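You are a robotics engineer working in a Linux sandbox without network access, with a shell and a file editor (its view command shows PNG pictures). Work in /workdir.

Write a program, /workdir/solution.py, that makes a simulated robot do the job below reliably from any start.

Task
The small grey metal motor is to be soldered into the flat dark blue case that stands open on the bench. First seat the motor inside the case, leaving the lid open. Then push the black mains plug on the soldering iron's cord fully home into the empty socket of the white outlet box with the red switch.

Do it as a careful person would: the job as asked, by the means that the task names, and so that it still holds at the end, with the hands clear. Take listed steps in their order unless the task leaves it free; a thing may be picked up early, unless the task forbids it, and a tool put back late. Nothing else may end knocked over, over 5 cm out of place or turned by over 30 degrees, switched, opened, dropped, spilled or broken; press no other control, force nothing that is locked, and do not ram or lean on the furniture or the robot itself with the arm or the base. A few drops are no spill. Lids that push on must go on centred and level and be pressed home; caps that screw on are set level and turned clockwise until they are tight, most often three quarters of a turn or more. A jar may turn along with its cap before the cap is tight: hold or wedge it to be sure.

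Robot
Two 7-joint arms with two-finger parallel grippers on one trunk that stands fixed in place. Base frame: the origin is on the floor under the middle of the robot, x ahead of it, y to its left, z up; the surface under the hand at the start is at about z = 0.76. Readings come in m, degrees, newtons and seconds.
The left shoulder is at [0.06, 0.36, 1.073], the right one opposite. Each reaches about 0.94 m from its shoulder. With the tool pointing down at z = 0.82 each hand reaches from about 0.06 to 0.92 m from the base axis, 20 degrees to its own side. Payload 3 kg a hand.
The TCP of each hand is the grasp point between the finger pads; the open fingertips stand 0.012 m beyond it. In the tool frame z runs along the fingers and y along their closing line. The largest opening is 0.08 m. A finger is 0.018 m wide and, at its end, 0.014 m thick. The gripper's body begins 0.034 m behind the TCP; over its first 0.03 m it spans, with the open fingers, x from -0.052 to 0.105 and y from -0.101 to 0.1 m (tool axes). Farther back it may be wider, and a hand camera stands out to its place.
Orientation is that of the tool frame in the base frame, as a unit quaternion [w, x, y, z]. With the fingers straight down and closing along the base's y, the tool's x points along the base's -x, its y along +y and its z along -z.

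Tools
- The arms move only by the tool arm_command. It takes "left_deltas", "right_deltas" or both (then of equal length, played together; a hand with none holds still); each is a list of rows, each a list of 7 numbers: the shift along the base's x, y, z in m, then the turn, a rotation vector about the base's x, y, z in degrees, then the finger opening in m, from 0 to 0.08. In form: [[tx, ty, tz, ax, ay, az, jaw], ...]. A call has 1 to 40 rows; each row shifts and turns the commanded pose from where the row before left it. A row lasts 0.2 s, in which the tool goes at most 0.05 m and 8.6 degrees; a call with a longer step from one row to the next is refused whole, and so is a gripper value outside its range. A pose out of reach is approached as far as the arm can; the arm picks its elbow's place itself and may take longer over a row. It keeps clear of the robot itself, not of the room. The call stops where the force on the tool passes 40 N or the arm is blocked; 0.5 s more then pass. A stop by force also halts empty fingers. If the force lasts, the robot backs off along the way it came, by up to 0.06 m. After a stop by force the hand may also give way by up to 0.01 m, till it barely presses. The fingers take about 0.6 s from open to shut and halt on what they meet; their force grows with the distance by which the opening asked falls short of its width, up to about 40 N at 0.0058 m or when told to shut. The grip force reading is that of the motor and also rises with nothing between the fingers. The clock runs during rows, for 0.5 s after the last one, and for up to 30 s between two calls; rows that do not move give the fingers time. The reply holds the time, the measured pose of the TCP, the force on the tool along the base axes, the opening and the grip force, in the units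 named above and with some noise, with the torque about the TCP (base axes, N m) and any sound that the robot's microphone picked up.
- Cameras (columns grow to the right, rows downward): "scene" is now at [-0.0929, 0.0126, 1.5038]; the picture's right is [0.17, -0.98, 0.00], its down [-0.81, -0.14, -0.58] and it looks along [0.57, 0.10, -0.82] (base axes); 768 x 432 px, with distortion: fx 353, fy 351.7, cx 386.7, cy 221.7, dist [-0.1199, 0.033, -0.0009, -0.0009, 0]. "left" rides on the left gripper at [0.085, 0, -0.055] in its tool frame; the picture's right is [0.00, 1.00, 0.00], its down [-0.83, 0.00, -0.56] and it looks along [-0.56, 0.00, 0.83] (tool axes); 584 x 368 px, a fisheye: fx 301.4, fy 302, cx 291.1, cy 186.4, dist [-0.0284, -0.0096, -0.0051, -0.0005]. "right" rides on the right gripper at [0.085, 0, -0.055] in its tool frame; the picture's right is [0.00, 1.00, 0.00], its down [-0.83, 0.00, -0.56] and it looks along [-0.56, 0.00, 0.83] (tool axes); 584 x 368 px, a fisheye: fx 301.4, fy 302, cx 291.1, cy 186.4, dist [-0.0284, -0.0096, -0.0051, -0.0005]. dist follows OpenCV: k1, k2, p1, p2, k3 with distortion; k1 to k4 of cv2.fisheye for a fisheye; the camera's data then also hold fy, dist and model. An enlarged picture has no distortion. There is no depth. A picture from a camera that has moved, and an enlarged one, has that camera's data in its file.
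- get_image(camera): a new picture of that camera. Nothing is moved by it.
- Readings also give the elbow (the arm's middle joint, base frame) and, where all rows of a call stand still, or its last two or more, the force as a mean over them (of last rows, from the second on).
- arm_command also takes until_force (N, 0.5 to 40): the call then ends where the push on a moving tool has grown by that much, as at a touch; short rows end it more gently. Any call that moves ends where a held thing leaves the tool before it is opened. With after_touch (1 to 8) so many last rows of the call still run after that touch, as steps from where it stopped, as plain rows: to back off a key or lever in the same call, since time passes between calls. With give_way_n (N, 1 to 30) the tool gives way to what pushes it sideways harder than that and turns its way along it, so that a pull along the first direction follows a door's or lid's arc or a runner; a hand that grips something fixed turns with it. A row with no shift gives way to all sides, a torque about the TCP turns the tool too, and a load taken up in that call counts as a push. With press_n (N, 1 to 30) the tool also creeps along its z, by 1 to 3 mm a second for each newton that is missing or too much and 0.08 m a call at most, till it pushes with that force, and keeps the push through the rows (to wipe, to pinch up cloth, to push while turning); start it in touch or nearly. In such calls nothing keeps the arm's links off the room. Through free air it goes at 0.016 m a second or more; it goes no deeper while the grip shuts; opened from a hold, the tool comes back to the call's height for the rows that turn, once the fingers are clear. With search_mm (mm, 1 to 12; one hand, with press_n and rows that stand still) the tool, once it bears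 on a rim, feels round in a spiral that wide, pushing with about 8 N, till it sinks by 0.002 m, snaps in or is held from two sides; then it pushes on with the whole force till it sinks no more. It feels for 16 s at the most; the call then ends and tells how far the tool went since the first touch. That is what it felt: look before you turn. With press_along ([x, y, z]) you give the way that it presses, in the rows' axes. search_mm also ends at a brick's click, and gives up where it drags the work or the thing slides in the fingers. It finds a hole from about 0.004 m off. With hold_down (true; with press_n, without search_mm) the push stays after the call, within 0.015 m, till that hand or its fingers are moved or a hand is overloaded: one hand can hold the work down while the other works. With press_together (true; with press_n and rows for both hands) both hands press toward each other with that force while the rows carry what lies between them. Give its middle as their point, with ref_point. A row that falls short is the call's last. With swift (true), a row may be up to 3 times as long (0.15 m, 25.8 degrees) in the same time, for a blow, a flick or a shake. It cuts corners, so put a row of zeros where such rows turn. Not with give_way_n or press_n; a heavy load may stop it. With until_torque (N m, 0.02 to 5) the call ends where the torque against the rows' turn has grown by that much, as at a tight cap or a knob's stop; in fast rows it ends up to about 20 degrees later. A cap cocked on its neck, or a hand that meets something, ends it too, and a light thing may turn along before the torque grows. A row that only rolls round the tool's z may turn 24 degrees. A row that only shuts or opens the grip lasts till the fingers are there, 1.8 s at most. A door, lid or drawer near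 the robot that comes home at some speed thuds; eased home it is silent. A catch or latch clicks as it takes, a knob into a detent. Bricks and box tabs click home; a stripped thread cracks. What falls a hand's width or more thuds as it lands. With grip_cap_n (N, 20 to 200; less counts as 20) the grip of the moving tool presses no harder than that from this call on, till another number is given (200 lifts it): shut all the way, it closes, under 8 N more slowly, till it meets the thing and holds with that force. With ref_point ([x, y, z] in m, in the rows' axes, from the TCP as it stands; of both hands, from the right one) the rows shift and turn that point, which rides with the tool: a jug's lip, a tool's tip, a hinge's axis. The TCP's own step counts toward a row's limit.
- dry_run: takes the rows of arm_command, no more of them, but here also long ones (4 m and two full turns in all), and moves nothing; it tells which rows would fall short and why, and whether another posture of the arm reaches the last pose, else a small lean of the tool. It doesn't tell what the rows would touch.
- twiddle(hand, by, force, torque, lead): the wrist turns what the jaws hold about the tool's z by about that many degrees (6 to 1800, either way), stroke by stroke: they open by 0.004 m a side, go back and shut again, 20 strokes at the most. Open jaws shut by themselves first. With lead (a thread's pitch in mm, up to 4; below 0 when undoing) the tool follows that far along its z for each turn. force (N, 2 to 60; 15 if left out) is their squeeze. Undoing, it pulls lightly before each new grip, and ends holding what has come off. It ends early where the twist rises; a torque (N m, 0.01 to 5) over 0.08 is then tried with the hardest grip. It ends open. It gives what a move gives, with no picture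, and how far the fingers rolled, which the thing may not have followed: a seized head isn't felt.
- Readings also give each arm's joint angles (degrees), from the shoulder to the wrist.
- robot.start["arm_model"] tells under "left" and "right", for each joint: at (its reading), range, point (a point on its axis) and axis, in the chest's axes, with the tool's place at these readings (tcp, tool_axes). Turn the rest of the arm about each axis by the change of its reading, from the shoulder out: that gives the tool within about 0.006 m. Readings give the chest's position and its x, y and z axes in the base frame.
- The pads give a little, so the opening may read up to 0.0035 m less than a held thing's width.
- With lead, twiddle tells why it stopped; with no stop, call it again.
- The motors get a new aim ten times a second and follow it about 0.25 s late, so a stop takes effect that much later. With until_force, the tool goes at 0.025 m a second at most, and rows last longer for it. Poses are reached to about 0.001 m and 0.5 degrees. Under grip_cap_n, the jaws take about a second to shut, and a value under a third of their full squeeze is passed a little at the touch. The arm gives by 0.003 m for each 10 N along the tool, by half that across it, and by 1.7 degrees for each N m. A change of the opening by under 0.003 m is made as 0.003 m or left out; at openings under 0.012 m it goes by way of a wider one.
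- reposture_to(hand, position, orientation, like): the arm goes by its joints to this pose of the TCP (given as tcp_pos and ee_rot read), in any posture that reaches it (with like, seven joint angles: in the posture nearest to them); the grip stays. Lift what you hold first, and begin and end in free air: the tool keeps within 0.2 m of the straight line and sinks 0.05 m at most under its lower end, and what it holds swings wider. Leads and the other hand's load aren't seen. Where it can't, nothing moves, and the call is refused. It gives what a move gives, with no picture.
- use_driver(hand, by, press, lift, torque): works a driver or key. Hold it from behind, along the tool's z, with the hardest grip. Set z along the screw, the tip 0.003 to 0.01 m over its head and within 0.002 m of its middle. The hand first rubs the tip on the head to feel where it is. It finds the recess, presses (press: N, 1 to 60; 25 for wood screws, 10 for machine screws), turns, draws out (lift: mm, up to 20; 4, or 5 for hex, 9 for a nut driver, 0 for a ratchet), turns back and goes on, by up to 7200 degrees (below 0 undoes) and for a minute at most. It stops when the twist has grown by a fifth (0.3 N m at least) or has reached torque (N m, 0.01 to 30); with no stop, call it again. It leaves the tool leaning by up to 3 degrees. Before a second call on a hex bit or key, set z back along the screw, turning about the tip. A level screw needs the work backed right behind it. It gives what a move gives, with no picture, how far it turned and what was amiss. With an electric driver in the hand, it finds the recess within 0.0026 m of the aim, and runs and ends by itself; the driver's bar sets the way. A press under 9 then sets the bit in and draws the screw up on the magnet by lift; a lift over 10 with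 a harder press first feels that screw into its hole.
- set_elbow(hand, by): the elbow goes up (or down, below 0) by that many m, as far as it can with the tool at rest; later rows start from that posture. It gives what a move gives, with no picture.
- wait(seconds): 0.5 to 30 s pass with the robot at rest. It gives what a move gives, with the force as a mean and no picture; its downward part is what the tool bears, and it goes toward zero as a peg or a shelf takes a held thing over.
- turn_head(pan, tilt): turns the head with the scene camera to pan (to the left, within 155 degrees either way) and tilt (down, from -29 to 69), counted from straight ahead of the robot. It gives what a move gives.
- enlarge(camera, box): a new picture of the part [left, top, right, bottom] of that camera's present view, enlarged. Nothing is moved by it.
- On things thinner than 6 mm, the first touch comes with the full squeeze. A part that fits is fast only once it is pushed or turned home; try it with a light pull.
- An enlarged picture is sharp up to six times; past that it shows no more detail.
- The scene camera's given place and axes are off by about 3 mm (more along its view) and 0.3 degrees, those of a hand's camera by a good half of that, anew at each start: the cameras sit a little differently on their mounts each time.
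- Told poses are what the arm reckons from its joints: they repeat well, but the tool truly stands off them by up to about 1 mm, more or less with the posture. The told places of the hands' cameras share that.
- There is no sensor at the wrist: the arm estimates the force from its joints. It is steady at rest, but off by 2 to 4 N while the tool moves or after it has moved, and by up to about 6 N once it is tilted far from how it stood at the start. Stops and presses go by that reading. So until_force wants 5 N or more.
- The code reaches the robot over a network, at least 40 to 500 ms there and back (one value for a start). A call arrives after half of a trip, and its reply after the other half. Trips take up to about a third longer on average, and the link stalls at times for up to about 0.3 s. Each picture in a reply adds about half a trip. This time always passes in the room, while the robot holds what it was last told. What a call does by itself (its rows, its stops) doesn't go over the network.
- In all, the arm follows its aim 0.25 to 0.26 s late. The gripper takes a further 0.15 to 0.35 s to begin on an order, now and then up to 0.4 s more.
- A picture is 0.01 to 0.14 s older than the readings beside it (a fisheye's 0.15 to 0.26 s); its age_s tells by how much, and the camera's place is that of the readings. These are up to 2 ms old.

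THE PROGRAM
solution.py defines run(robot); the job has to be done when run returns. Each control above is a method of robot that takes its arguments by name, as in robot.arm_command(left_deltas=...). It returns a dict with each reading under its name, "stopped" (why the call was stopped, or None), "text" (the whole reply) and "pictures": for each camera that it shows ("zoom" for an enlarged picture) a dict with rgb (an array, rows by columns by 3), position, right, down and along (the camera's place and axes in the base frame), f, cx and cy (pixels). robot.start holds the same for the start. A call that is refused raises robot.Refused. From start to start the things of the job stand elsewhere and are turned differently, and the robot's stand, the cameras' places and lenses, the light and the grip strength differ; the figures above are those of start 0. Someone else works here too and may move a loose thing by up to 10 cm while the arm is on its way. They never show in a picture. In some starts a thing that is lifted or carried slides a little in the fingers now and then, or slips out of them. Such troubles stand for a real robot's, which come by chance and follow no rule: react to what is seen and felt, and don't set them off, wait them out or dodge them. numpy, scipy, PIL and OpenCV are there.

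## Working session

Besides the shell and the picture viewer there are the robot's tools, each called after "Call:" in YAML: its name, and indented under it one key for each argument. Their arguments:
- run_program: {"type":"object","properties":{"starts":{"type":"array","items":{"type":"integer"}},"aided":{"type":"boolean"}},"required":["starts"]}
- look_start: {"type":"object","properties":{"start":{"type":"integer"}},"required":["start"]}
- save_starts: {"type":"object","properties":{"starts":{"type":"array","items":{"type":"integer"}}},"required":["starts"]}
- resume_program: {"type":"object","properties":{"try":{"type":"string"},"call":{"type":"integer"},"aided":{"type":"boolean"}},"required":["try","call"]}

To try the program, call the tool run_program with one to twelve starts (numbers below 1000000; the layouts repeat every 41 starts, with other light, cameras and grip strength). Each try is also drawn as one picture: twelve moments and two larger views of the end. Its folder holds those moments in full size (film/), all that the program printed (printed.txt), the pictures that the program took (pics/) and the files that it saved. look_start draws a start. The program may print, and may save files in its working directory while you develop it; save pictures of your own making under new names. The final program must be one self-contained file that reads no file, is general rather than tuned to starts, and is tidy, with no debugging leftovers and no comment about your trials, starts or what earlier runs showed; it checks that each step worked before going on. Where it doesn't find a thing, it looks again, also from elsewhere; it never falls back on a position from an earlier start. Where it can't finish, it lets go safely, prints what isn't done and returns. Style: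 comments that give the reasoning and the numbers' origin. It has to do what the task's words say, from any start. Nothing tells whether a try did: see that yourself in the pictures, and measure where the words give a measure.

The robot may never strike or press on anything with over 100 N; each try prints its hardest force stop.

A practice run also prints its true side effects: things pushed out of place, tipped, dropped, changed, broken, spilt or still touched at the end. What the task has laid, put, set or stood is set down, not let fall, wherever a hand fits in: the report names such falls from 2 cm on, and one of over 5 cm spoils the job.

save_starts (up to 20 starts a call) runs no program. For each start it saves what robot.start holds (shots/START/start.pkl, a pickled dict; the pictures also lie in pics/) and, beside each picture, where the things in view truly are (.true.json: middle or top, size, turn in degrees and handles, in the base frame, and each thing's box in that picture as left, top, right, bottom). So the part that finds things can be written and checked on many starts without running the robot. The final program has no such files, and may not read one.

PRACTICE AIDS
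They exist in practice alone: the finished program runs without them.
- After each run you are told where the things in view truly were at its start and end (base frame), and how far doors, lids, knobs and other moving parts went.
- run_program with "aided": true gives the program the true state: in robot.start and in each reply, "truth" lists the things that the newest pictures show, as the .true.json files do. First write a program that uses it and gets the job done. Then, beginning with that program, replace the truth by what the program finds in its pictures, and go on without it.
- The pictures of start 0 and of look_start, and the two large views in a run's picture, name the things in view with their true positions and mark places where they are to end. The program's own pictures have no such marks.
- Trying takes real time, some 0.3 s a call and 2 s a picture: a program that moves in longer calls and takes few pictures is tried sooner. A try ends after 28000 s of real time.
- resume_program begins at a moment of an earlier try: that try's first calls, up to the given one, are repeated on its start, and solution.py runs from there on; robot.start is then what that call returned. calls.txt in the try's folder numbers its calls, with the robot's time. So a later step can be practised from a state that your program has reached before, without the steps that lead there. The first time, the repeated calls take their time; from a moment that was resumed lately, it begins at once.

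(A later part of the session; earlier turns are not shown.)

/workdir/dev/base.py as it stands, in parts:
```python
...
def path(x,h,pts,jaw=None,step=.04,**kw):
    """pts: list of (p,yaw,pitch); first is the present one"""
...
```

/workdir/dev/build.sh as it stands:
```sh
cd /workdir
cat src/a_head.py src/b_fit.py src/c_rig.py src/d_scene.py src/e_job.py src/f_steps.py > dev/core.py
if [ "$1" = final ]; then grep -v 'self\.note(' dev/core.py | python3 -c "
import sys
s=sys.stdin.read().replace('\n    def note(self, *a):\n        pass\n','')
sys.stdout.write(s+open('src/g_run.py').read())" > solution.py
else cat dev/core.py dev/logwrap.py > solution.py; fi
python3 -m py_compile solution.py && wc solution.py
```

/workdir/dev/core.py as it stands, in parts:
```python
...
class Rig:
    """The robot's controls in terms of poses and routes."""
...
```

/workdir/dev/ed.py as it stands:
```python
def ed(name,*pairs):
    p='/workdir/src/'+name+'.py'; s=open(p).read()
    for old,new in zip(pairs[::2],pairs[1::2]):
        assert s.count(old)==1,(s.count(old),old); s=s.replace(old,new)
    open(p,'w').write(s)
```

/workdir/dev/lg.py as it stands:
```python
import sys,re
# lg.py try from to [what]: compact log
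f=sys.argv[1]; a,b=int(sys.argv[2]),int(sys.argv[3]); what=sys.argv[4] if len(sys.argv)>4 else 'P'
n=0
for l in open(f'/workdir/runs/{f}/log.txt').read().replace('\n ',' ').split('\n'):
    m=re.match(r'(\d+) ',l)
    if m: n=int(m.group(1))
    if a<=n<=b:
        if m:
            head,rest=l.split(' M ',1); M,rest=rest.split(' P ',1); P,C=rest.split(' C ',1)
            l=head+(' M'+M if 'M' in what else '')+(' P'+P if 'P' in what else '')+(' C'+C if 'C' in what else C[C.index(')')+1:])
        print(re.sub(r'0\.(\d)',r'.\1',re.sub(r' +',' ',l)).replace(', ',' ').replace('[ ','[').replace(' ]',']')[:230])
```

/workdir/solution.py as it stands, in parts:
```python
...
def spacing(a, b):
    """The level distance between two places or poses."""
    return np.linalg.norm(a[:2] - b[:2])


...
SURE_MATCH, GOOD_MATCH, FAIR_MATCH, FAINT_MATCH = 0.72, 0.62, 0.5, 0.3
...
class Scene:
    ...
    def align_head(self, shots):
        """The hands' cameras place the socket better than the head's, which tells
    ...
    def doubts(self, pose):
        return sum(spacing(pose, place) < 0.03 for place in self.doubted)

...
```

View /tmp/a.png

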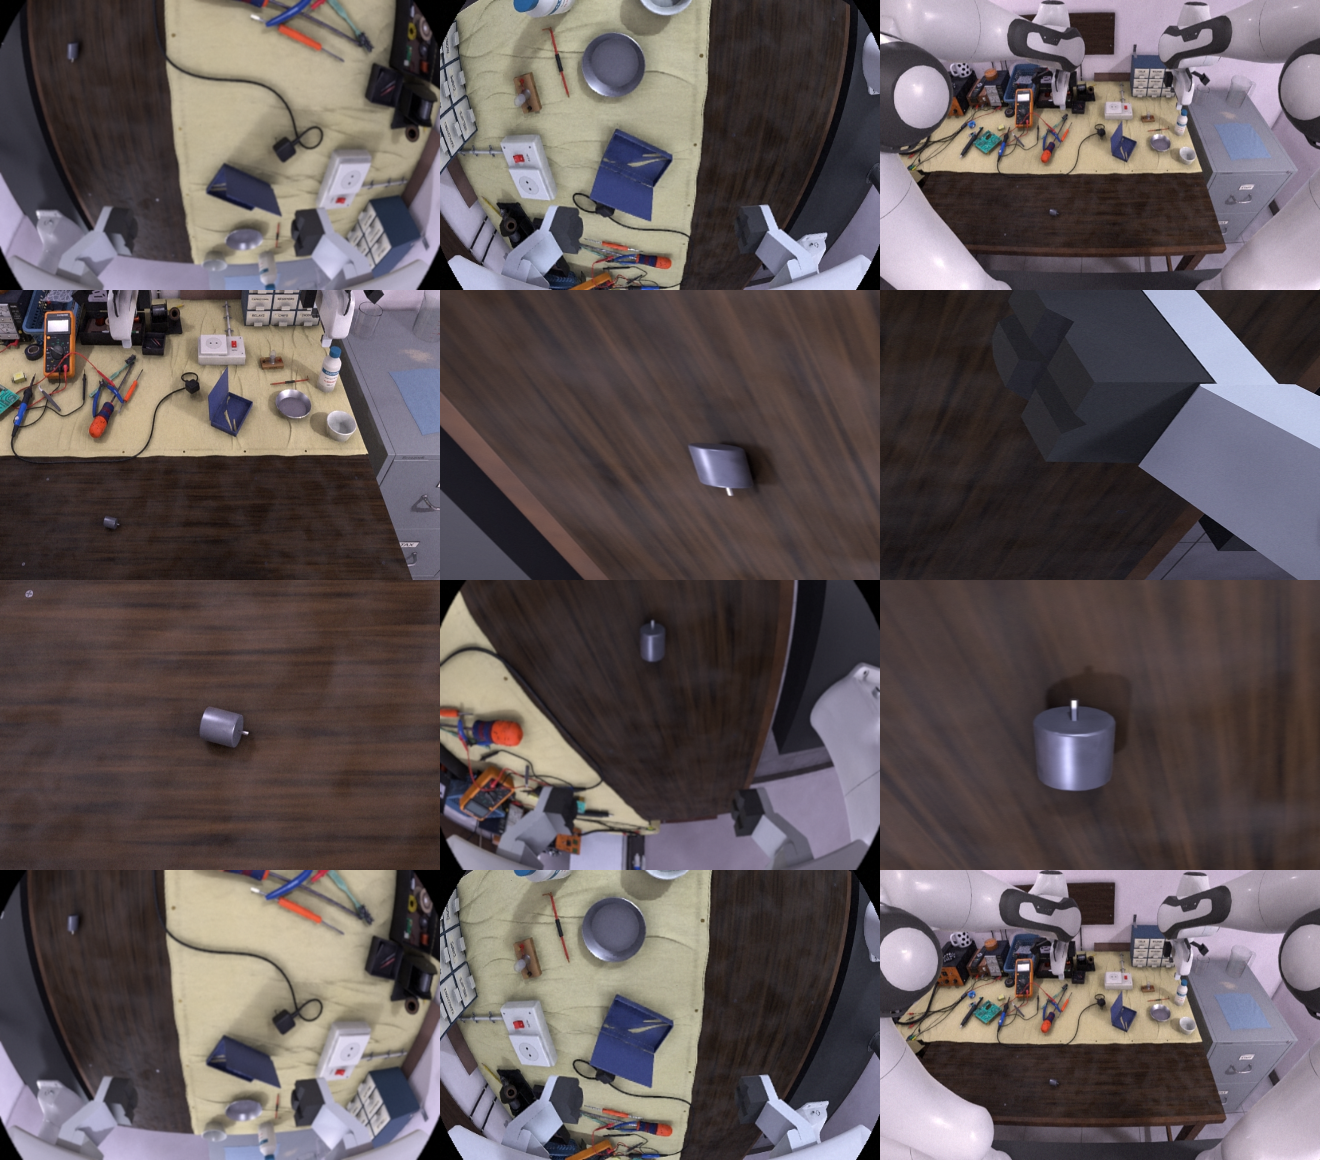

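```bash
cd /workdir && cat > dev/exp11.py <<'E'
_c2=Rig.call
def _c3(self,control,**kw):
    if getattr(self,'ncalls',0)>=NCALLS: raise KeyboardInterrupt
    return _c2(self,control,**kw)
Rig.call=_c3; _run=run
def run(robot):
    try: _run(robot)
    except KeyboardInterrupt: pass
E
bash dev/build.sh && (echo "NCALLS=60"; cat dev/exp11.py) >> solution.py; cp dev/core.py dev/cores/067.py
```

```text
  1974  12951 106872 solution.py
```

Call:
run_program:
  starts: [138]
  aided: true

```text
start 138: the program ran to its end; ended at 92 s after 60 calls; force stops 0; side effects: none; picture: runs/067_start138/film.png
truly, at the start (base frame, m): small motor middle [0.348, 0.189, 0.77], turned -104.0 degrees; flat bit case middle [0.645, -0.104, 0.768], turned -119.0 degrees; soldering iron plug middle [0.718, 0.007, 0.781], turned 126.0 degrees; socket middle [0.885, -0.06, 0.79], turned -90.0 degrees; large screwdriver middle [0.71, 0.235, 0.771], turned -15.0 degrees; soldering iron cord middle [0.613, 0.194, 0.764]; white solvent dish middle [0.59, -0.39, 0.777], turned -90.0 degrees; nipper handle middle [0.715, 0.24, 0.778], turned to 29.8 degrees (shut 0.0, open 30.0); steel parts dish middle [0.67, -0.28, 0.77], turned -90.0 degrees; wire nippers middle [0.708, 0.287, 0.767], turned 5.0 degrees; bit case lid middle [0.666, -0.066, 0.816], turned to 95.0 degrees (shut 0.0, open 95.0); blue bottle cap middle [0.75, -0.395, 0.871], turned -90.0 degrees; small screwdriver middle [0.733, 0.192, 0.767], turned -18.0 degrees; black test probe middle [0.759, 0.339, 0.766], turned 10.0 degrees; black meter lead middle [0.673, 0.431, 0.763]; red test probe middle [0.77, 0.268, 0.77], turned -137.0 degrees
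truly, at the end (base frame, m): small motor middle [0.348, 0.189, 0.77], turned -104.0 degrees; flat bit case middle [0.645, -0.104, 0.768], turned -119.0 degrees; soldering iron plug middle [0.718, 0.007, 0.781], turned 126.0 degrees; socket middle [0.885, -0.06, 0.79], turned -90.0 degrees; blue bottle cap middle [0.75, -0.395, 0.871], turned -90.0 degrees; soldering iron cord middle [0.613, 0.194, 0.764]; steel parts dish middle [0.67, -0.28, 0.77], turned -90.0 degrees; large screwdriver middle [0.71, 0.235, 0.771], turned -15.0 degrees; white solvent dish middle [0.59, -0.39, 0.777], turned -90.0 degrees; nipper handle middle [0.715, 0.24, 0.778], turned to 29.8 degrees (shut 0.0, open 30.0); alcohol bottle middle [0.75, -0.395, 0.818], turned -90.0 degrees; small screwdriver middle [0.733, 0.192, 0.767], turned -18.0 degrees; bit case lid middle [0.666, -0.066, 0.816], turned to 95.0 degrees (shut 0.0, open 95.0); wire nippers middle [0.708, 0.287, 0.767], turned 5.0 degrees; spliced stiff wire middle [0.772, -0.294, 0.763], turned -82.0 degrees; red test probe middle [0.77, 0.268, 0.77], turned -137.0 degrees
truly, parts that move: nipper handle turns from 0 (shut) to 30 (open) degrees: 29.8 at the start, 29.8 to 29.8 on the way, 29.8 at the end; bit case lid turns from 0 (shut) to 95 (open) degrees: 95 at the start, 95 to 95 on the way, 95 at the end; tweezer leaf turns from 0 (shut) to 3 (open) degrees: 3.2 at the start, 3.2 to 3.2 on the way, 3.2 at the end; iron temperature wheel turns from -125 (shut) to 125 (open) degrees: 25 at the start, 25 to 25 on the way, 25 at the end; bench outlet switch turns from -12 (shut) to 12 (open) degrees: -12 at the start, -12 to -12 on the way, -12 at the end
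Setback: the motor isn't where it was
Setback: the motor isn't where it was
```

```bash
cd /workdir && cp dev/final_066.py solution.py; python3 dev/lg.py 067_start138 0 100 M | cut -c1-190
```

```text
2 4.0 r [.3593 -.5597 1.0801] [-115.1 -20. 0.] [1.2 -.5 -1.7] .0799 M([.348 .189 .77] -104.0 0) 95.0 
4 8.0 l [.3597 .5607 1.0802] [115.1 -19.9 0.] [-3.5 1.5 1.2] .0799 M([.348 .189 .77] -104.0 0) 95.0 
# find_socket [-4.3 -6.0 .0] yaw .7 .3s
9 13.5 r [.6011 -.2755 1.0492] [-89.8 -.3 -.2] [-1.6 -.5 -.3] .0799 M([.348 .189 .77] -104.0 0) 95.0 
11 17.7 l [.6007 .1433 1.0509] [90. -.2 .3] [-2.7 -.1 1.3] .0799 M([.348 .189 .77] -104.0 0) 95.0 
# best_fit case at [.643 -.104 24.955] match .75 seen 1.812 n3 err [-1.8 -.4] yaw -.0 lid 95.0/95.0 2.0s
# best_fit plug at [.716 .007 .791] match .78 seen .426 n3 err [-3.3 -1.5 .3] yaw .2 tilt -1,11/12 1.7s
# best_fit motor at [.345 .191 .77] match .97 seen .212 n3 err [-3.6 -1.8 .1] yaw 1.1 tilt 1/0 .4s
# survey missing None socket [-3.9 .1 .0] yaw .1 | M [-3.6 -1.8 .1] yaw 1.1 tilt 1/0 | P [-3.3 -1.5 .3] yaw .2 tilt -1,11/12 | clutter 1985 cord 3361 6.4s
# survey ended 6.8s
25 3.8 l [.3601 .5607 1.0795] [114.9 -19.9 -.4] [-1.2 .3 1.] .0799 M([.348 .189 .77] -104.0 0) 95.0 
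27 34.4 r [.3604 -.5597 1.08] [-1.15e+02 -1.98e+01 -1.00e-01] [1.7 .8 -1.1] .0799 M([.348 .189 .77] -104.0 0) 95.0 
# choose left .71 .04 [257. -20.] [241. -20.] aside None .7s
29 43.5 l [.3449 .1869 .9089] [257.1 -2.2 0.] [-1.1 -.3 2.6] .0799 M([.348 .189 .77] -104.0 0) 95.0 
# check motor match .96 seen .100 shift 8.4 known-err [-3.6 -1.8 .1] yaw 1.1 tilt 1/0
# look_closely ['left' 'motor'] SETBACK the motor isn't where it was
# seat_motor [] SETBACK the motor isn't where it was
33 5.8 l [.6021 .1505 1.0501] [9.2 .2 .2] [-.6 -1.9 1.1] .0799 M([.348 .189 .77] -104.0 0) 95.0 
35 54.4 r [.6006 -.2695 1.0496] [-89.8 -.1 .2] [1.2 -2.4 -1.8] .0799 M([.348 .189 .77] -104.0 0) 95.0 
# best_fit case at [.643 -.104 24.993] match .75 seen 1.818 n3 err [-2.1 -.4] yaw -.0 lid 95.0/95.0 2.3s
# best_fit plug at [.716 .006 .791] match .78 seen .428 n3 err [-3.3 -1.7 .2] yaw .2 tilt -0,12/12 1.8s
# best_fit motor at [.345 .191 .77] match .97 seen .214 n3 err [-3.4 -1.9 .1] yaw .9 tilt 1/0 .4s
# survey missing None socket [-3.9 .1 .0] yaw .1 | M [-3.4 -1.9 .1] yaw .9 tilt 1/0 | P [-3.3 -1.7 .2] yaw .2 tilt -0,12/12 | clutter 1917 cord 3521 5.6s
# survey ended 5.6s
47 65.6 r [.3604 -.5605 1.0805] [-115. -19.6 -.2] [1.4 -1.7 -2.1] .0799 M([.348 .189 .77] -104.0 0) 95.0 
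49 69.6 l [.3599 .561 1.0798] [114.9 -2.1 -.4] [0. -1.4 .9] .0799 M([.348 .189 .77] -104.0 0) 95.0 
50 71.3 l [.3597 .5602 1.0804] [115. -2.1 -.2] [-.3 -2. 1.5] .0799 M([.348 .189 .77] -104.0 0) 95.0 
# choose left .72 .04 [257. -20.] [241. -20.] aside None .7s
52 8.2 l [.3455 .1866 .9093] [256.7 -19.9 .3] [-1.4 -1.1 1.5] .0799 M([.348 .189 .77] -104.0 0) 95.0 
# check motor match .96 seen .100 shift 8.3 known-err [-3.4 -1.9 .1] yaw .9 tilt 1/0
# look_closely ['left' 'motor'] SETBACK the motor isn't where it was
# seat_motor [] SETBACK the motor isn't where it was
56 87.5 l [.5998 .1503 1.0506] [9.6 .2 -.2] [-.1 -.2 -.1] .0799 M([.348 .189 .77] -104.0 0) 95.0 
58 91.1 r [.601 -.2694 1.0499] [-89.9 -.2 .1] [1.4 -.4 -.8] .0799 M([.348 .189 .77] -104.0 0) 95.0 
```

```bash
cd /workdir && python3 - <<'E'
import sys; sys.path.insert(0,'/workdir/dev')
from ed import ed
ed('d_scene','''# The ways to lie, as''','''# A hand's camera may sit 5 mm off. That error turns with the hand, so a thing
# that lies still can seem to shift by twice as much, and by the arm's error on top.
SEEMING_SHIFT = 0.014
# The ways to lie, as''',
'''(found.match > SURE_MATCH and shift > 0.012))
        return found.seen > 0.04 and (found.match < FAINT_MATCH or shift > 0.008)
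''','''(found.match > SURE_MATCH and shifts))
        return found.seen > 0.04 and (found.match < FAINT_MATCH or shifts)
''',
'''        shift = np.linalg.norm(after - before, axis=1).mean()
''','''        shifts = np.linalg.norm(after - before, axis=1).mean() > SEEMING_SHIFT
''',
'''spacing(found.pose, known) > 0.008)''','''spacing(found.pose, known) > SEEMING_SHIFT)''',
'''            needed += 0.05 * self.doubts(found.pose)
''','''            needed += 0.05 * min(self.doubts(found.pose), 4)       # a clear match still beats any tool
''',
'''        self.socket = self.case = self.motor = self.plug = None
''','''        self.socket = self.socket_surveyed = self.case = self.motor = self.plug = None
''',
'''        if self.case is None and self.head_error is None:
            self.align_head(whole)
''','''        if self.case is None and self.head_error is None:
            self.align_head(whole)
            self.socket_surveyed = self.socket
        self.socket = self.socket_surveyed      # placed from here, it shares its error with the plug
''')
E
bash dev/build.sh; cp dev/final_066.py solution.py
echo "shifts seen in checks (match>0.5), with the true error of the known pose:"; grep -h "check \(motor\|plug\)" runs/0[2-6]*/log.txt | python3 -c "
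import sys,re,numpy as np
A=[]
for l in sys.stdin:
    m=re.search(r'check (\w+) match (\S+) seen (\S+) shift (\S+) known-err \[(.*?)\] yaw',l)
    if m and float(m[3])>.04: A.append((float(m[2]),float(m[4]),np.linalg.norm(eval(m[5]))))
A=np.array(A); print(len(A)); still=A[A[:,2]<6]
print('still',len(still),np.percentile(still[:,1],[50,90,99,100]),np.percentile(still[:,0],[0,1,10]))
print('moved',A[A[:,2]>=6][np.argsort(A[A[:,2]>=6][:,2])].round(1).tolist()[:40])
"
```

```text
  1979  13017 107292 solution.py
shifts seen in checks (match>0.5), with the true error of the known pose:
807
still 729 [2.3   4.5   6.872 8.9  ] [0.53  0.59  0.758]
moved [[1.0, 4.9, 6.0], [1.0, 4.7, 6.6], [0.9, 1.3, 7.7], [0.7, 2.2, 8.0], [0.7, 2.3, 8.0], [0.7, 2.9, 8.1], [0.8, 1.7, 8.1], [0.9, 2.4, 8.2], [0.7, 5.1, 8.4], [0.7, 4.1, 8.4], [0.7, 4.3, 8.4], [0.8, 2.4, 8.6], [1.0, 2.7, 8.6], [0.9, 2.5, 9.2], [1.0, 2.0, 9.5], [0.9, 2.8, 9.5], [0.8, 1.6, 10.0], [0.4, 6.4, 10.3], [0.4, 7.8, 13.5], [0.1, 3.8, 50.9], [0.0, 0.6, 57.6], [0.2, 5.0, 58.9], [0.0, 0.4, 59.3], [0.2, 4.4, 59.3], [0.0, 1.2, 59.6], [0.0, 2.0, 64.5], [0.0, 0.4, 64.6], [0.1, 2.8, 74.4], [0.0, 0.2, 78.0], [0.0, 1.0, 78.1], [0.1, 7.1, 81.3], [0.1, 4.0, 81.3], [0.0, 1.7, 89.9], [0.1, 2.8, 97.5], [0.0, 2.1, 98.8], [0.2, 2.5, 100.0], [0.0, 0.7, 104.2], [0.0, 1.2, 108.5], [0.7, 6.0, 219.4], [0.6, 2.9, 221.0]]
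```

```bash
cd /workdir && ls dev | head -80 && cat dev/build.sh && diff <(cat src/a_head.py src/b_fit.py src/c_rig.py src/d_scene.py src/e_job.py src/f_steps.py src/g_run.py) dev/final_066.py | head -150
```

```text
aided.py
base.py
build.sh
build_aided.sh
casemoves.py
collect.py
core.py
cores
data.py
dry.py
ds
ed.py
elbow.py
ev.sh
exp1.py
exp10.py
exp11.py
exp2.py
exp3.py
exp4.py
exp5.py
exp6.py
exp7.py
exp8.py
exp9.py
final_030.py
final_042.py
final_053.py
final_060.py
final_066.py
geo.py
harvest.py
kin.py
layouts.pkl
lg.py
logwrap.py
meas1.py
mkstate.py
mock.py
ortho.py
probe.py
replay.py
setdowns.py
sheet.py
slips.py
src_bak1
src_bak2
src_bak3
state.py
state_031_start34.pkl
states
stats.py
study.py
study2.py
t1.py
t34.py
t_132.py
t_64.py
t_arm.py
t_cord.py
t_dims.py
t_fit.py
t_fits.py
t_free.py
t_hand.py
t_held.py
t_incase.py
t_lay.py
t_map.py
t_mem.py
t_motor.py
t_post.py
t_post2.py
t_reach.py
t_right.py
t_scene.py
t_shift.py
t_view.py
t_view2.py
v_arm.py
cd /workdir
cat src/a_head.py src/b_fit.py src/c_rig.py src/d_scene.py src/e_job.py src/f_steps.py > dev/core.py
if [ "$1" = final ]; then grep -v 'self\.note(' dev/core.py | python3 -c "
import sys
s=sys.stdin.read().replace('\n    def note(self, *a):\n        pass\n','')
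sys.stdout.write(s+open('src/g_run.py').read())" > solution.py
else cat dev/core.py dev/logwrap.py > solution.py; fi
python3 -m py_compile solution.py && wc solution.py
627,629d626
< # A hand's camera may sit 5 mm off. That error turns with the hand, so a thing
< # that lies still can seem to shift by twice as much, and by the arm's error on top.
< SEEMING_SHIFT = 0.014
679c676
<         self.socket = self.socket_surveyed = self.case = self.motor = self.plug = None
---
>         self.socket = self.case = self.motor = self.plug = None
827c824
<             needed += 0.05 * min(self.doubts(found.pose), 4)       # a clear match still beats any tool
---
>             needed += 0.05 * self.doubts(found.pose)
862,863d858
<             self.socket_surveyed = self.socket
<         self.socket = self.socket_surveyed      # placed from here, it shares its error with the plug
915c910
<         shifts = np.linalg.norm(after - before, axis=1).mean() > SEEMING_SHIFT
---
>         shift = np.linalg.norm(after - before, axis=1).mean()
917,918c912,913
<             return found.seen > 0.25 and (found.match < FAINT_MATCH or (found.match > SURE_MATCH and shifts))
<         return found.seen > 0.04 and (found.match < FAINT_MATCH or shifts)
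---
>             return found.seen > 0.25 and (found.match < FAINT_MATCH or (found.match > SURE_MATCH and shift > 0.012))
>         return found.seen > 0.04 and (found.match < FAINT_MATCH or shift > 0.008)
936c931
<         if found.seen > 0.04 and (found.match < needed or spacing(found.pose, known) > SEEMING_SHIFT):
---
>         if found.seen > 0.04 and (found.match < needed or spacing(found.pose, known) > 0.008):
1653d1647
<             self.note("enter", hand, dx, level_with[2] - rig.pose(hand)[2])
1670d1663
<             self.note("push", hand, force, torque)
1690d1682
<             self.note("pushed", hand, rig.snapped)
1895,1897d1886
< 
<     def note(self, *a):
<         pass
```

```bash
cd /workdir && cat src/d_scene.py
```

```text
# --------------------------------------------------------------- the scene

# How the plug sits in the hand: its pins' tips in the tool frame, from the
# pads, and the hand's pitch at which the pins point straight down.
Held = namedtuple("Held", "tips pitch")

# How far off a first guess may be, and how much of a thing's outline must show.
# A thing matches by 0.67 to 0.98, a dark tool by 0.5 and seldom by up to 0.66.
# The motor in the case is fainter, as it mirrors the blue.
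SPREAD = {"case": np.array([0.03, 0.03, 20, 10]),
          "motor": np.array([0.01, 0.01, 0.01, 40, 0.01, 6]),
          "plug": np.array([0.01, 0.01, 0.01, 30, 12, 12])}
SURE_MATCH, GOOD_MATCH, FAIR_MATCH, FAINT_MATCH = 0.72, 0.62, 0.5, 0.3
# A hand's camera may sit 5 mm off. That error turns with the hand, so a thing
# that lies still can seem to shift by twice as much, and by the arm's error on top.
SEEMING_SHIFT = 0.014
# The ways to lie, as (roll, tilt): on the pins, leaning, on each face.
POSTURES = {"motor": [(0, 0), (0, 90)],
            "plug": [(0, 0), (0, -50), (0, 30), (0, -90), (90, 0), (-90, 0), (180, 0)]}


def grid(low, high, step, z):
    xs, ys = (np.arange(a, b, step) for a, b in zip(low, high))
    return np.stack(np.meshgrid(xs, ys, [z], indexing="ij"), -1)[:, :, 0]


def peaks(score, spots, count):
    tops = (score == ndimage.maximum_filter(score, 9)) & (score > 0)
    return spots[tops][np.argsort(-score[tops])[:count]]


def mat_tint(picture):
    """The mat's redness and blueness: it is the bright part of the bench."""
    spots = grid((0.3, -0.3), (0.9, 0.3), 0.005, BENCH)
    colours = np.array([sample_image(picture, image, spots) for image in log_colours(picture["rgb"])])
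    return np.median(colours[1:, colours[0] > np.nanpercentile(colours[0], 65)], axis=1).astype(np.float32)


def find_holes(shot, near, reach):
    """The socket (x, y, z, yaw) and the spacing that its two holes seem to have,
    or None. On a map of the plate they are round dark spots 5.4 mm wide."""
    cell = 0.00025
    spots = grid(near[:2] - reach, near[:2] + reach, cell, PLATE_TOP)
    light = np.nan_to_num(shot.at(shot.light, spots), nan=9)
    dark = ndimage.grey_closing(light, round(0.009 / cell) | 1) - light > 0.5
    _, _, boxes, middles = cv2.connectedComponentsWithStats(dark.astype(np.uint8))
    sides, filled = boxes[:, 2:4] * cell, boxes[:, 4] / boxes[:, 2:4].prod(1)
    holes = spots[0, 0, :2] + cell * middles[((sides > 0.0035) & (sides < 0.009)).all(1) & (filled > 0.6), ::-1]
    for a, b in itertools.permutations(holes, 2):
        if b[1] > a[1] and abs(np.linalg.norm(b - a) - PIN_SPACING) < 0.002:
            return np.r_[(a + b) / 2, PLATE_TOP, bearing(b - a) - 90], np.linalg.norm(b - a)
    return None


class Scene:
    """What the cameras tell of the bench."""

    def __init__(self, rig):
        self.rig, self.tints, self.close_shots = rig, {}, {}
        self.expected = {}      # where the motor and the plug were last seen, put or lost
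        self.released_at = {}   # where they were last put or lost, which is surer
        self.first_seen = {}
        self.doubted = []       # places where one of them seemed to be, to no avail
        self.case_doubted = np.full(2, np.inf)
        self.head = self.head_error = None
        self.socket = self.socket_surveyed = self.case = self.motor = self.plug = None
        self.cord = self.clutter = np.zeros((0, 3))

    # ---- taking pictures

    def shot(self, camera, picture, target):
        """The task puts a hand's camera some 2 mm off, and the head's 3 mm and
        0.3 degrees. That turn is taken out as soon as it is known."""
        if camera == "scene" and self.head_error is not None:
            picture = dict(picture, **{axis: self.head_error @ picture[axis] for axis in ("right", "down", "along")})
        if camera not in self.tints:
            self.tints[camera] = mat_tint(picture)
        poses = {hand: self.rig.pose(hand) for hand in SIDE}
        hands = [(tool_point(pose), tool_axes(pose), hand_boxes(self.rig.gap(hand))) for hand, pose in poses.items()]
        return Shot(camera, picture, self.tints[camera], target, hands, 0.004 if camera == "scene" else 0.002)

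    def look(self, camera, target):
        return self.shot(camera, self.rig.picture(camera), target)

    def enlarge(self, shot, target, radius):
        """What lies round the target, enlarged; the shot itself if it isn't in it."""
        size, middle = np.array(shot.light.shape[::-1]) - 1, project(shot.picture, target)
        if not ((middle > 0) & (middle < size)).all():
            return shot
        half = np.minimum(max(40, shot.picture["f"] * radius / np.linalg.norm(target - shot.eye)), size / 2)
        middle = np.clip(middle, half, size - half)
        box = np.r_[middle - half, middle + half].astype(int).tolist()
        return self.shot(shot.camera, self.rig.call("enlarge", camera=shot.camera, box=box)["pictures"]["zoom"], target)

    # ---- what is known to stand on the bench

    def at_outlet(self, place):
        """A point given from the middle of the socket's face, x away from the robot."""
        return self.socket[:3] + np.array(place) @ turn("z", self.socket[3]).T

    def in_case(self, points):
        return off_case(self.case, points) < 0

    def floor(self, points):
        """The height of what lies under the points; at the socket, of the holes' ends."""
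        off = np.abs(points[..., :2] - self.socket[:2]).max(-1)
        on_plate = PLATE_TOP - PIN_LENGTH * (off < 0.006)
        return np.where(off < PLATE_HALF, on_plate, BENCH + CASE_FLOOR * self.in_case(points))

    def blocks(self, thing):
        """What may hide a thing; the things are found in this order."""
        blocks = [block(self.at_outlet(OUTLET_MIDDLE), turn("z", self.socket[3]), OUTLET),
                  block(self.at_outlet(UP * -0.008), turn("z", self.socket[3]), np.array([0.08, 0.08, 0.01]))]
        if thing == "case":
            return blocks
        case, axes = self.case, turn("z", self.case[2])
        blocks.append(block(on_lid(case, np.zeros(3)), axes @ turn("y", -case[3]), LID))
        for outward in np.r_[np.eye(3)[:2], -np.eye(3)[:2]]:
            blocks.append(block(on_case(case, (outward + UP) * CASE / 2), axes, CASE * (outward == 0)))
        for name, size in (("plug", PLUG), ("motor", MOTOR)):
            if thing == name:
                break
            if (pose := getattr(self, name)) is not None:
                blocks.append(block(pose[:3], thing_axes(pose), size))
        return blocks

    def obstacles(self, *extras, lid=True):
        """Points on the case, on the outlet, and on the extras that are named."""
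        points = [wall_skin(self.case), self.at_outlet(box_skin(OUTLET, 0.01) + OUTLET_MIDDLE)]
        points += [lid_skin(self.case)] * lid
        for name in extras:
            thing = getattr(self, name)
            if name in ("cord", "clutter"):
                points.append(thing)
            elif thing is not None:
                points.append(thing[:3] + box_skin(PLUG if name == "plug" else MOTOR) @ thing_axes(thing).T)
        return np.concatenate(points)

    # ---- finding things

    def find_socket(self):
        """The switch is red with white round it; the holes lie next to it. The head
        looks at the far part of the bench, and to either side if need be."""
        spots = grid((0.5, -0.6), (1.15, 0.6), 0.003, PLATE_TOP)
        for pan in (0, -20, 20):
            self.rig.call("turn_head", pan=pan, tilt=46)
            whole = self.look("scene", np.array([0.85, 0, PLATE_TOP]))
            white = (np.abs(whole.cool - 0.27) < 0.15) & (whole.light > np.median(whole.light))
            red, white = (np.nan_to_num(whole.at(image * 1.0, spots)) for image in (whole.red > 0.5, white))
            for switch in peaks(ndimage.gaussian_filter(red, 1.5) * ndimage.gaussian_filter(white, 6), spots, 4):
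                found = find_holes(self.enlarge(whole, switch, 0.08), switch, SWITCH_OFFSET + 0.03)
                if found and abs(np.linalg.norm(found[0][:3] - switch) - SWITCH_OFFSET) < 0.015:
                    self.socket, self.head = found[0], whole.eye
                    return
        raise Setback("the outlet isn't to be seen")

    def align_head(self, shots):
        """The hands' cameras place the socket better than the head's, which tells
        how that one is turned."""
        found = [find_holes(self.enlarge(shot, self.socket[:3], 0.05), self.socket, 0.035) for shot in shots]
        if any(found):
            before, self.socket = self.socket, np.mean([holes[0] for holes in found if holes], axis=0)
            sights = unit(np.array([before, self.socket])[:, :3] - self.head)
            self.head_error = Rot.from_rotvec(np.cross(*sights)).as_matrix()

    def likely_places(self, thing, shots):
        """Where the shots agree on a blot of the thing's colour and size."""
        radius, height = {"case": (0.045, 0.012), "plug": (0.018, 0.026), "motor": (0.011, 0.012)}[thing]
        spots = grid((0.2, -0.5), (self.socket[0] + 0.08, 0.5), 0.003, BENCH)
        spots[..., 2] = height + (BENCH if thing == "case" else self.floor(spots))
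        total, views = np.zeros((2, *spots.shape[:2]))
        for shot in shots:
            values = shot.at((shot.cool > 0.5) * 1.0 if thing == "case" else shot.looks[thing], spots)
            seen = np.isfinite(values) & ~shot.hidden(spots, self.blocks(thing))
            total, views = total + np.where(seen, values, 0), views + seen
        inner, outer = (ndimage.gaussian_filter(total / (views + 0.5), share * radius / 0.003) for share in (0.55, 1.3))
        return peaks(inner - outer, spots, 2 if thing == "case" else 8)

    def starts(self, thing, place):
        """Poses to try at a place: each posture at rest there, turned all round."""
        if thing == "case":
            return [np.r_[place[:2], yaw, lid] for lid in (LID_OPEN, 50) for yaw in range(0, 360, 20)]
        poses = np.array([np.r_[place[:2], 0, yaw, posture]
                          for posture in POSTURES[thing] for yaw in range(0, 360, 45)])
        poses[:, 2] = self.floor(place) - np.concatenate(convex_parts(thing, poses), 1)[..., 2].min(1)
        return poses

    def refit(self, thing, pose, shots, windows):
        floor = None if thing == "case" else self.floor(pose)
        return fit(thing, pose, SPREAD[thing], shots, self.blocks(thing), windows, floor)

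    def best_fit(self, thing, starts, shots, windows):
        rough = sorted((self.refit(thing, start, shots, windows) for start in starts), key=Fit.worth)
        return max((self.refit(thing, found.pose, shots, FINE) for found in rough[-5:]), key=Fit.worth)

    def released(self, thing, place):
        self.expected[thing] = self.released_at[thing] = place[:3]

    def doubts(self, pose):
        return sum(spacing(pose, place) < 0.03 for place in self.doubted)

    def merit(self, thing, found):
        """Above 0 if enough of the outline is in view, and enough of that matches.
        More is asked of a single view, and the farther the place is from where the
        thing left the hand: a fall takes it 0.2 m at most."""
        needed = FAIR_MATCH if thing == "case" else GOOD_MATCH
        if thing in self.released_at:
            needed = FAIR_MATCH + min(0.33, 0.7 * spacing(found.pose, self.released_at[thing]))
        if found.views < 2:
            needed = max(needed, SURE_MATCH)
        if thing == "motor" and self.in_case(found.pose):
            needed = FAINT_MATCH
        if thing != "case":
            needed += 0.05 * min(self.doubts(found.pose), 4)       # a clear match still beats any tool
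        return min(found.match - needed, 10 * (found.seen - 0.06))

    def guesses(self, thing, wide):
        """Places to look at, the most promising first."""
        if thing in self.expected:
            yield np.r_[self.expected[thing][:2], self.floor(self.expected[thing]) + 0.02]
        rough = [max((self.refit(thing, start, wide, COARSE) for start in self.starts(thing, place)[:3]), key=Fit.worth)
                 for place in self.likely_places(thing, wide)]
        for found in sorted(rough, key=lambda found: -self.merit(thing, found))[:4]:
            yield found.pose[:3]

    def find(self, thing, whole, wide):
        """The motor's or the plug's pose from enlarged shots of the guesses, or None."""
        best, pose = 0, None
        for guess in self.guesses(thing, wide):
            close = [self.enlarge(shot, guess, 0.06) for shot in whole]
            found = self.best_fit(thing, self.starts(thing, guess), close, COARSE)
            if self.merit(thing, found) > best:
                best, pose, self.close_shots[thing] = self.merit(thing, found), found.pose, close
            if best > 0.15:
                break
        if pose is not None:
            self.expected[thing] = pose[:3]
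            self.first_seen.setdefault(thing, pose[:3])
        return pose

    def survey(self, plug_wanted):
        """Place everything from the head's and both hands' cameras. Returns the
        name of a thing that is needed and wasn't found, or None."""
        self.close_shots = {}
        middle = np.array([self.socket[0] - 0.3, self.socket[1], BENCH])
        whole = [self.look(hand, middle) for hand in SIDE]
        if self.case is None and self.head_error is None:
            self.align_head(whole)
            self.socket_surveyed = self.socket
        self.socket = self.socket_surveyed      # placed from here, it shares its error with the plug
        whole.append(self.look("scene", middle))
        wide = [*whole[:2], self.enlarge(whole[2], middle, 0.33)]
        starts = [start for place in self.likely_places("case", wide) for start in self.starts("case", place)]
        found = starts and self.best_fit("case", starts, wide, BROAD + COARSE)
        if not found or self.merit("case", found) < 0:
            return "case"
        inside = "motor" not in self.expected or self.in_case(self.expected["motor"])
        self.case = found.pose
        self.plug = self.find("plug", whole, wide)
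        if inside and self.case[3] < 70:
            # The lid now covers the motor's place, so it is looked for once that is up again.
            self.motor = np.r_[on_case(self.case, UP * (CASE_FLOOR + MOTOR_RADIUS)), self.case[2], 0, 0]
            self.expected["motor"] = self.motor[:3]
        else:
            self.motor = self.find("motor", whole, wide)
        self.map_the_rest(wide)
        return "motor" if self.motor is None else "plug" if plug_wanted and self.plug is None else None

    def carve(self, cells, shots, marks, slack):
        """Which cells two shots see marked and none sees clear, give or take the
        slack. Where a known thing is in the line of sight, a shot has no say."""
        known = self.blocks("rest") + [block(on_case(self.case, np.zeros(3)), turn("z", self.case[2]), CASE)]
        widths = [round(2 * slack * shot.looseness / shot.pixel) | 1 for shot in shots]
        values = np.array([shot.at(ndimage.maximum_filter(marked * 1.0, width), cells)
                           for shot, marked, width in zip(shots, marks, widths)])
        taken = (values > 0.5).sum(0) >= 2
        values = np.where([shot.hidden(2 * cells[taken] - shot.eye, known) for shot in shots], np.nan, values[:, taken])
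        taken[taken] = ((values > 0.5).sum(0) >= 2) & ~(values <= 0.5).any(0)
        return taken

    def map_the_rest(self, shots):
        """Clutter is what isn't bench-coloured, stands on the bench and is 15 mm
        wide or more. The cord is what is dark and grey, and lies apart from that."""
        cells = np.stack([grid((0.3, -0.45), (self.socket[0] + 0.2, 0.45), 0.005, BENCH + z)
                          for z in np.arange(0.003, 0.13, 0.007)], 2)
        foreign = [(shot.cool > 0.24) | (np.abs(shot.red - 0.1) > 0.27) | (shot.shade > 0.9) for shot in shots]
        solid = self.carve(cells, shots, foreign, 0.5)
        solid = np.logical_and.accumulate(ndimage.binary_opening(solid, np.ones((3, 3, 1))), axis=2)
        self.clutter = cells[solid & ~ndimage.binary_erosion(solid) & (np.indices(solid.shape).sum(0) % 2 == 0)]
        low, grey = cells[:, :, :6], [(shot.looks["plug"] > 0.22) & (shot.shade > 0.35) for shot in shots]
        beside_clutter = ndimage.binary_dilation(solid[:, :, :1], np.ones((7, 7, 1)))
        self.cord = low[self.carve(low, shots, grey, 1.2) & ~beside_clutter]

    # ---- looking again

    def moved(self, thing, shot):
        """Whether a shot that has enough of the thing's place in view shows it gone
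        or shifted. The case is often seen only in part, and then fits more loosely."""
        known = getattr(self, thing)
        found = self.refit(thing, known, [shot], COARSE)
        before, after = np.concatenate(convex_parts(thing, np.array([known, found.pose])), 1)
        shifts = np.linalg.norm(after - before, axis=1).mean() > SEEMING_SHIFT
        if thing == "case":
            return found.seen > 0.25 and (found.match < FAINT_MATCH or (found.match > SURE_MATCH and shifts))
        return found.seen > 0.04 and (found.match < FAINT_MATCH or shifts)

    def confirm(self, hand, thing=None):
        """Raise a setback if the hand's camera shows the thing or the case moved. A case
        that seemed moved before, but was found in the same place, isn't doubted again."""
        shot = self.look(hand, self.rig.pose(hand)[:3] - UP * 0.03)
        if thing and self.moved(thing, shot):
            raise Setback(f"the {thing} isn't where it was")
        if spacing(self.case, self.case_doubted) > 0.005 and self.moved("case", shot):
            self.case_doubted = self.case[:2]
            raise Setback("the case isn't where it was")

    def look_closely(self, hand, thing):
        """Add a close shot from the hand to those that the thing was placed by."""
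        known = getattr(self, thing)
        shot = self.enlarge(self.look(hand, known[:3]), known[:3], 0.05)
        found = self.refit(thing, known, [shot], COARSE)
        needed = FAINT_MATCH if self.in_case(known) else FAIR_MATCH
        if found.seen > 0.04 and (found.match < needed or spacing(found.pose, known) > SEEMING_SHIFT):
            raise Setback(f"the {thing} isn't where it was")
        self.close_shots[thing].append(shot)
        starts = [known, known + [0, 0, 0, 180, 0, 0]] if thing == "motor" else [known]
        setattr(self, thing, self.best_fit(thing, starts, self.close_shots[thing], COARSE).pose)

    def plug_at_hand(self, hand, starts):
        """The plug's pose as this hand's camera sees it; the other hand's camera,
        from the side, adds the tilt."""
        middle = starts[0][:3]
        shots = [self.enlarge(self.look(camera, middle), middle, 0.05) for camera in (hand, other(hand))]
        shots[0].looseness, shots[1].looseness = 0.0001, 0.004
        spread, blocks = np.array([0.008, 0.003, 0.008, 2, 2, 15]), self.blocks("plug")
        found = max((fit("plug", start, spread, shots, blocks, COARSE + FINE) for start in starts), key=Fit.worth)
        if found.match < FAINT_MATCH:
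            raise Setback("the plug isn't to be seen at the fingers")
        return found.pose

    def held_plug(self, hand):
        """How the plug sits in the hand."""
        pose = self.rig.pose(hand)
        middle = pose[:3] + tool_axes(pose) @ [0.008, 0, 0.004]
        plug = self.plug_at_hand(hand, [np.r_[middle, pose[3], 0, tilt] for tilt in range(-20, 76, 10)])
        pins = thing_axes(plug) @ TIPS
        tilt = np.degrees(np.arctan2(pins @ level(pose[3]), -pins[2]))
        return Held(tool_axes(pose).T @ (plug[:3] + pins - pose[:3]), pose[4] - tilt)

    def place_socket(self, hand):
        """Place the socket anew, in depth too, by the camera that sees the plug in
        the fingers: that camera's own error then drops out. False if it can't."""
        shot = self.enlarge(self.look(hand, self.socket[:3]), self.socket[:3], 0.03)
        if holes := find_holes(shot, self.socket, 0.02):
            self.socket = np.r_[shot.eye + (holes[0][:3] - shot.eye) * PIN_SPACING / holes[1], holes[0][3]]
        return holes is not None

    def plug_standing(self, depth):
        return np.r_[self.at_outlet(-TIPS - UP * depth), self.socket[3], 0, 0]

    def plug_depth(self, hand):
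        """How deep the pins are in the socket."""
        starts = [self.plug_standing(depth) for depth in (0.005, 0.011, 0.017)]
        return self.plug_standing(0)[2] - self.plug_at_hand(hand, starts)[2]

    # ---- what follows from it

    def motor_in_case(self):
        """Lying on the floor, its middle is 15 mm over the bench; on the rim, 22 or more."""
        return self.in_case(self.motor) and self.motor[2] < BENCH + 0.0205

    def motor_on_end(self):
        return abs(thing_axes(self.motor)[2, 0]) > np.sin(np.radians(45))

    def plug_by_motor(self):
        """Whether the plug lies within the wide hand's span of the motor."""
        return self.plug is not None and not self.plug_in_socket() and spacing(self.plug, self.motor) < 0.12

    def plug_toppled(self):
        """Whether it has rolled sideways by more than the 25 degrees that the wide hand can follow."""
        return abs(thing_axes(self.plug)[2, 1]) > np.sin(np.radians(25))

    def plug_in_socket(self):
        return self.plug is not None and np.abs(self.plug - self.plug_standing(PIN_LENGTH))[:3].max() < 0.007

    def along_cord(self):
        """The place 0.18 m along the cord from the plug, traced in steps of 2 cm;
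        straight on where it doesn't show."""
        place, heading = self.plug[:2], bearing(-thing_axes(self.plug)[:, 0])
        for _ in range(9):
            ahead = place + 0.03 * level(heading)[:2]
            near = self.cord[np.linalg.norm(self.cord[:, :2] - ahead, axis=1) < 0.025, :2]
            heading = bearing(np.r_[near, [ahead]].mean(0) - place)
            place = place + 0.02 * level(heading)[:2]
        return place

    def cord_bearing(self, pose):
        """The pose's bearing from the case, counted on along the cord. That comes from the
        left, and passes the case in front or behind; from behind it may come right round."""
        angle, offsets = bearing(pose[:2] - self.case[:2]), self.cord[:, :2] - self.case[:2]
        far, off_ahead = np.linalg.norm(offsets, axis=1), np.abs(bearing(offsets))
        if abs(angle) > 135:
            return angle % 360 - 360 * (((far < 0.12) & (off_ahead < 45)).sum() > 6)
        near = off_ahead[far < 0.17]
        return angle + 360 * (angle < 0 and (near > 150).sum() > max(8, (near < 30).sum()))
```

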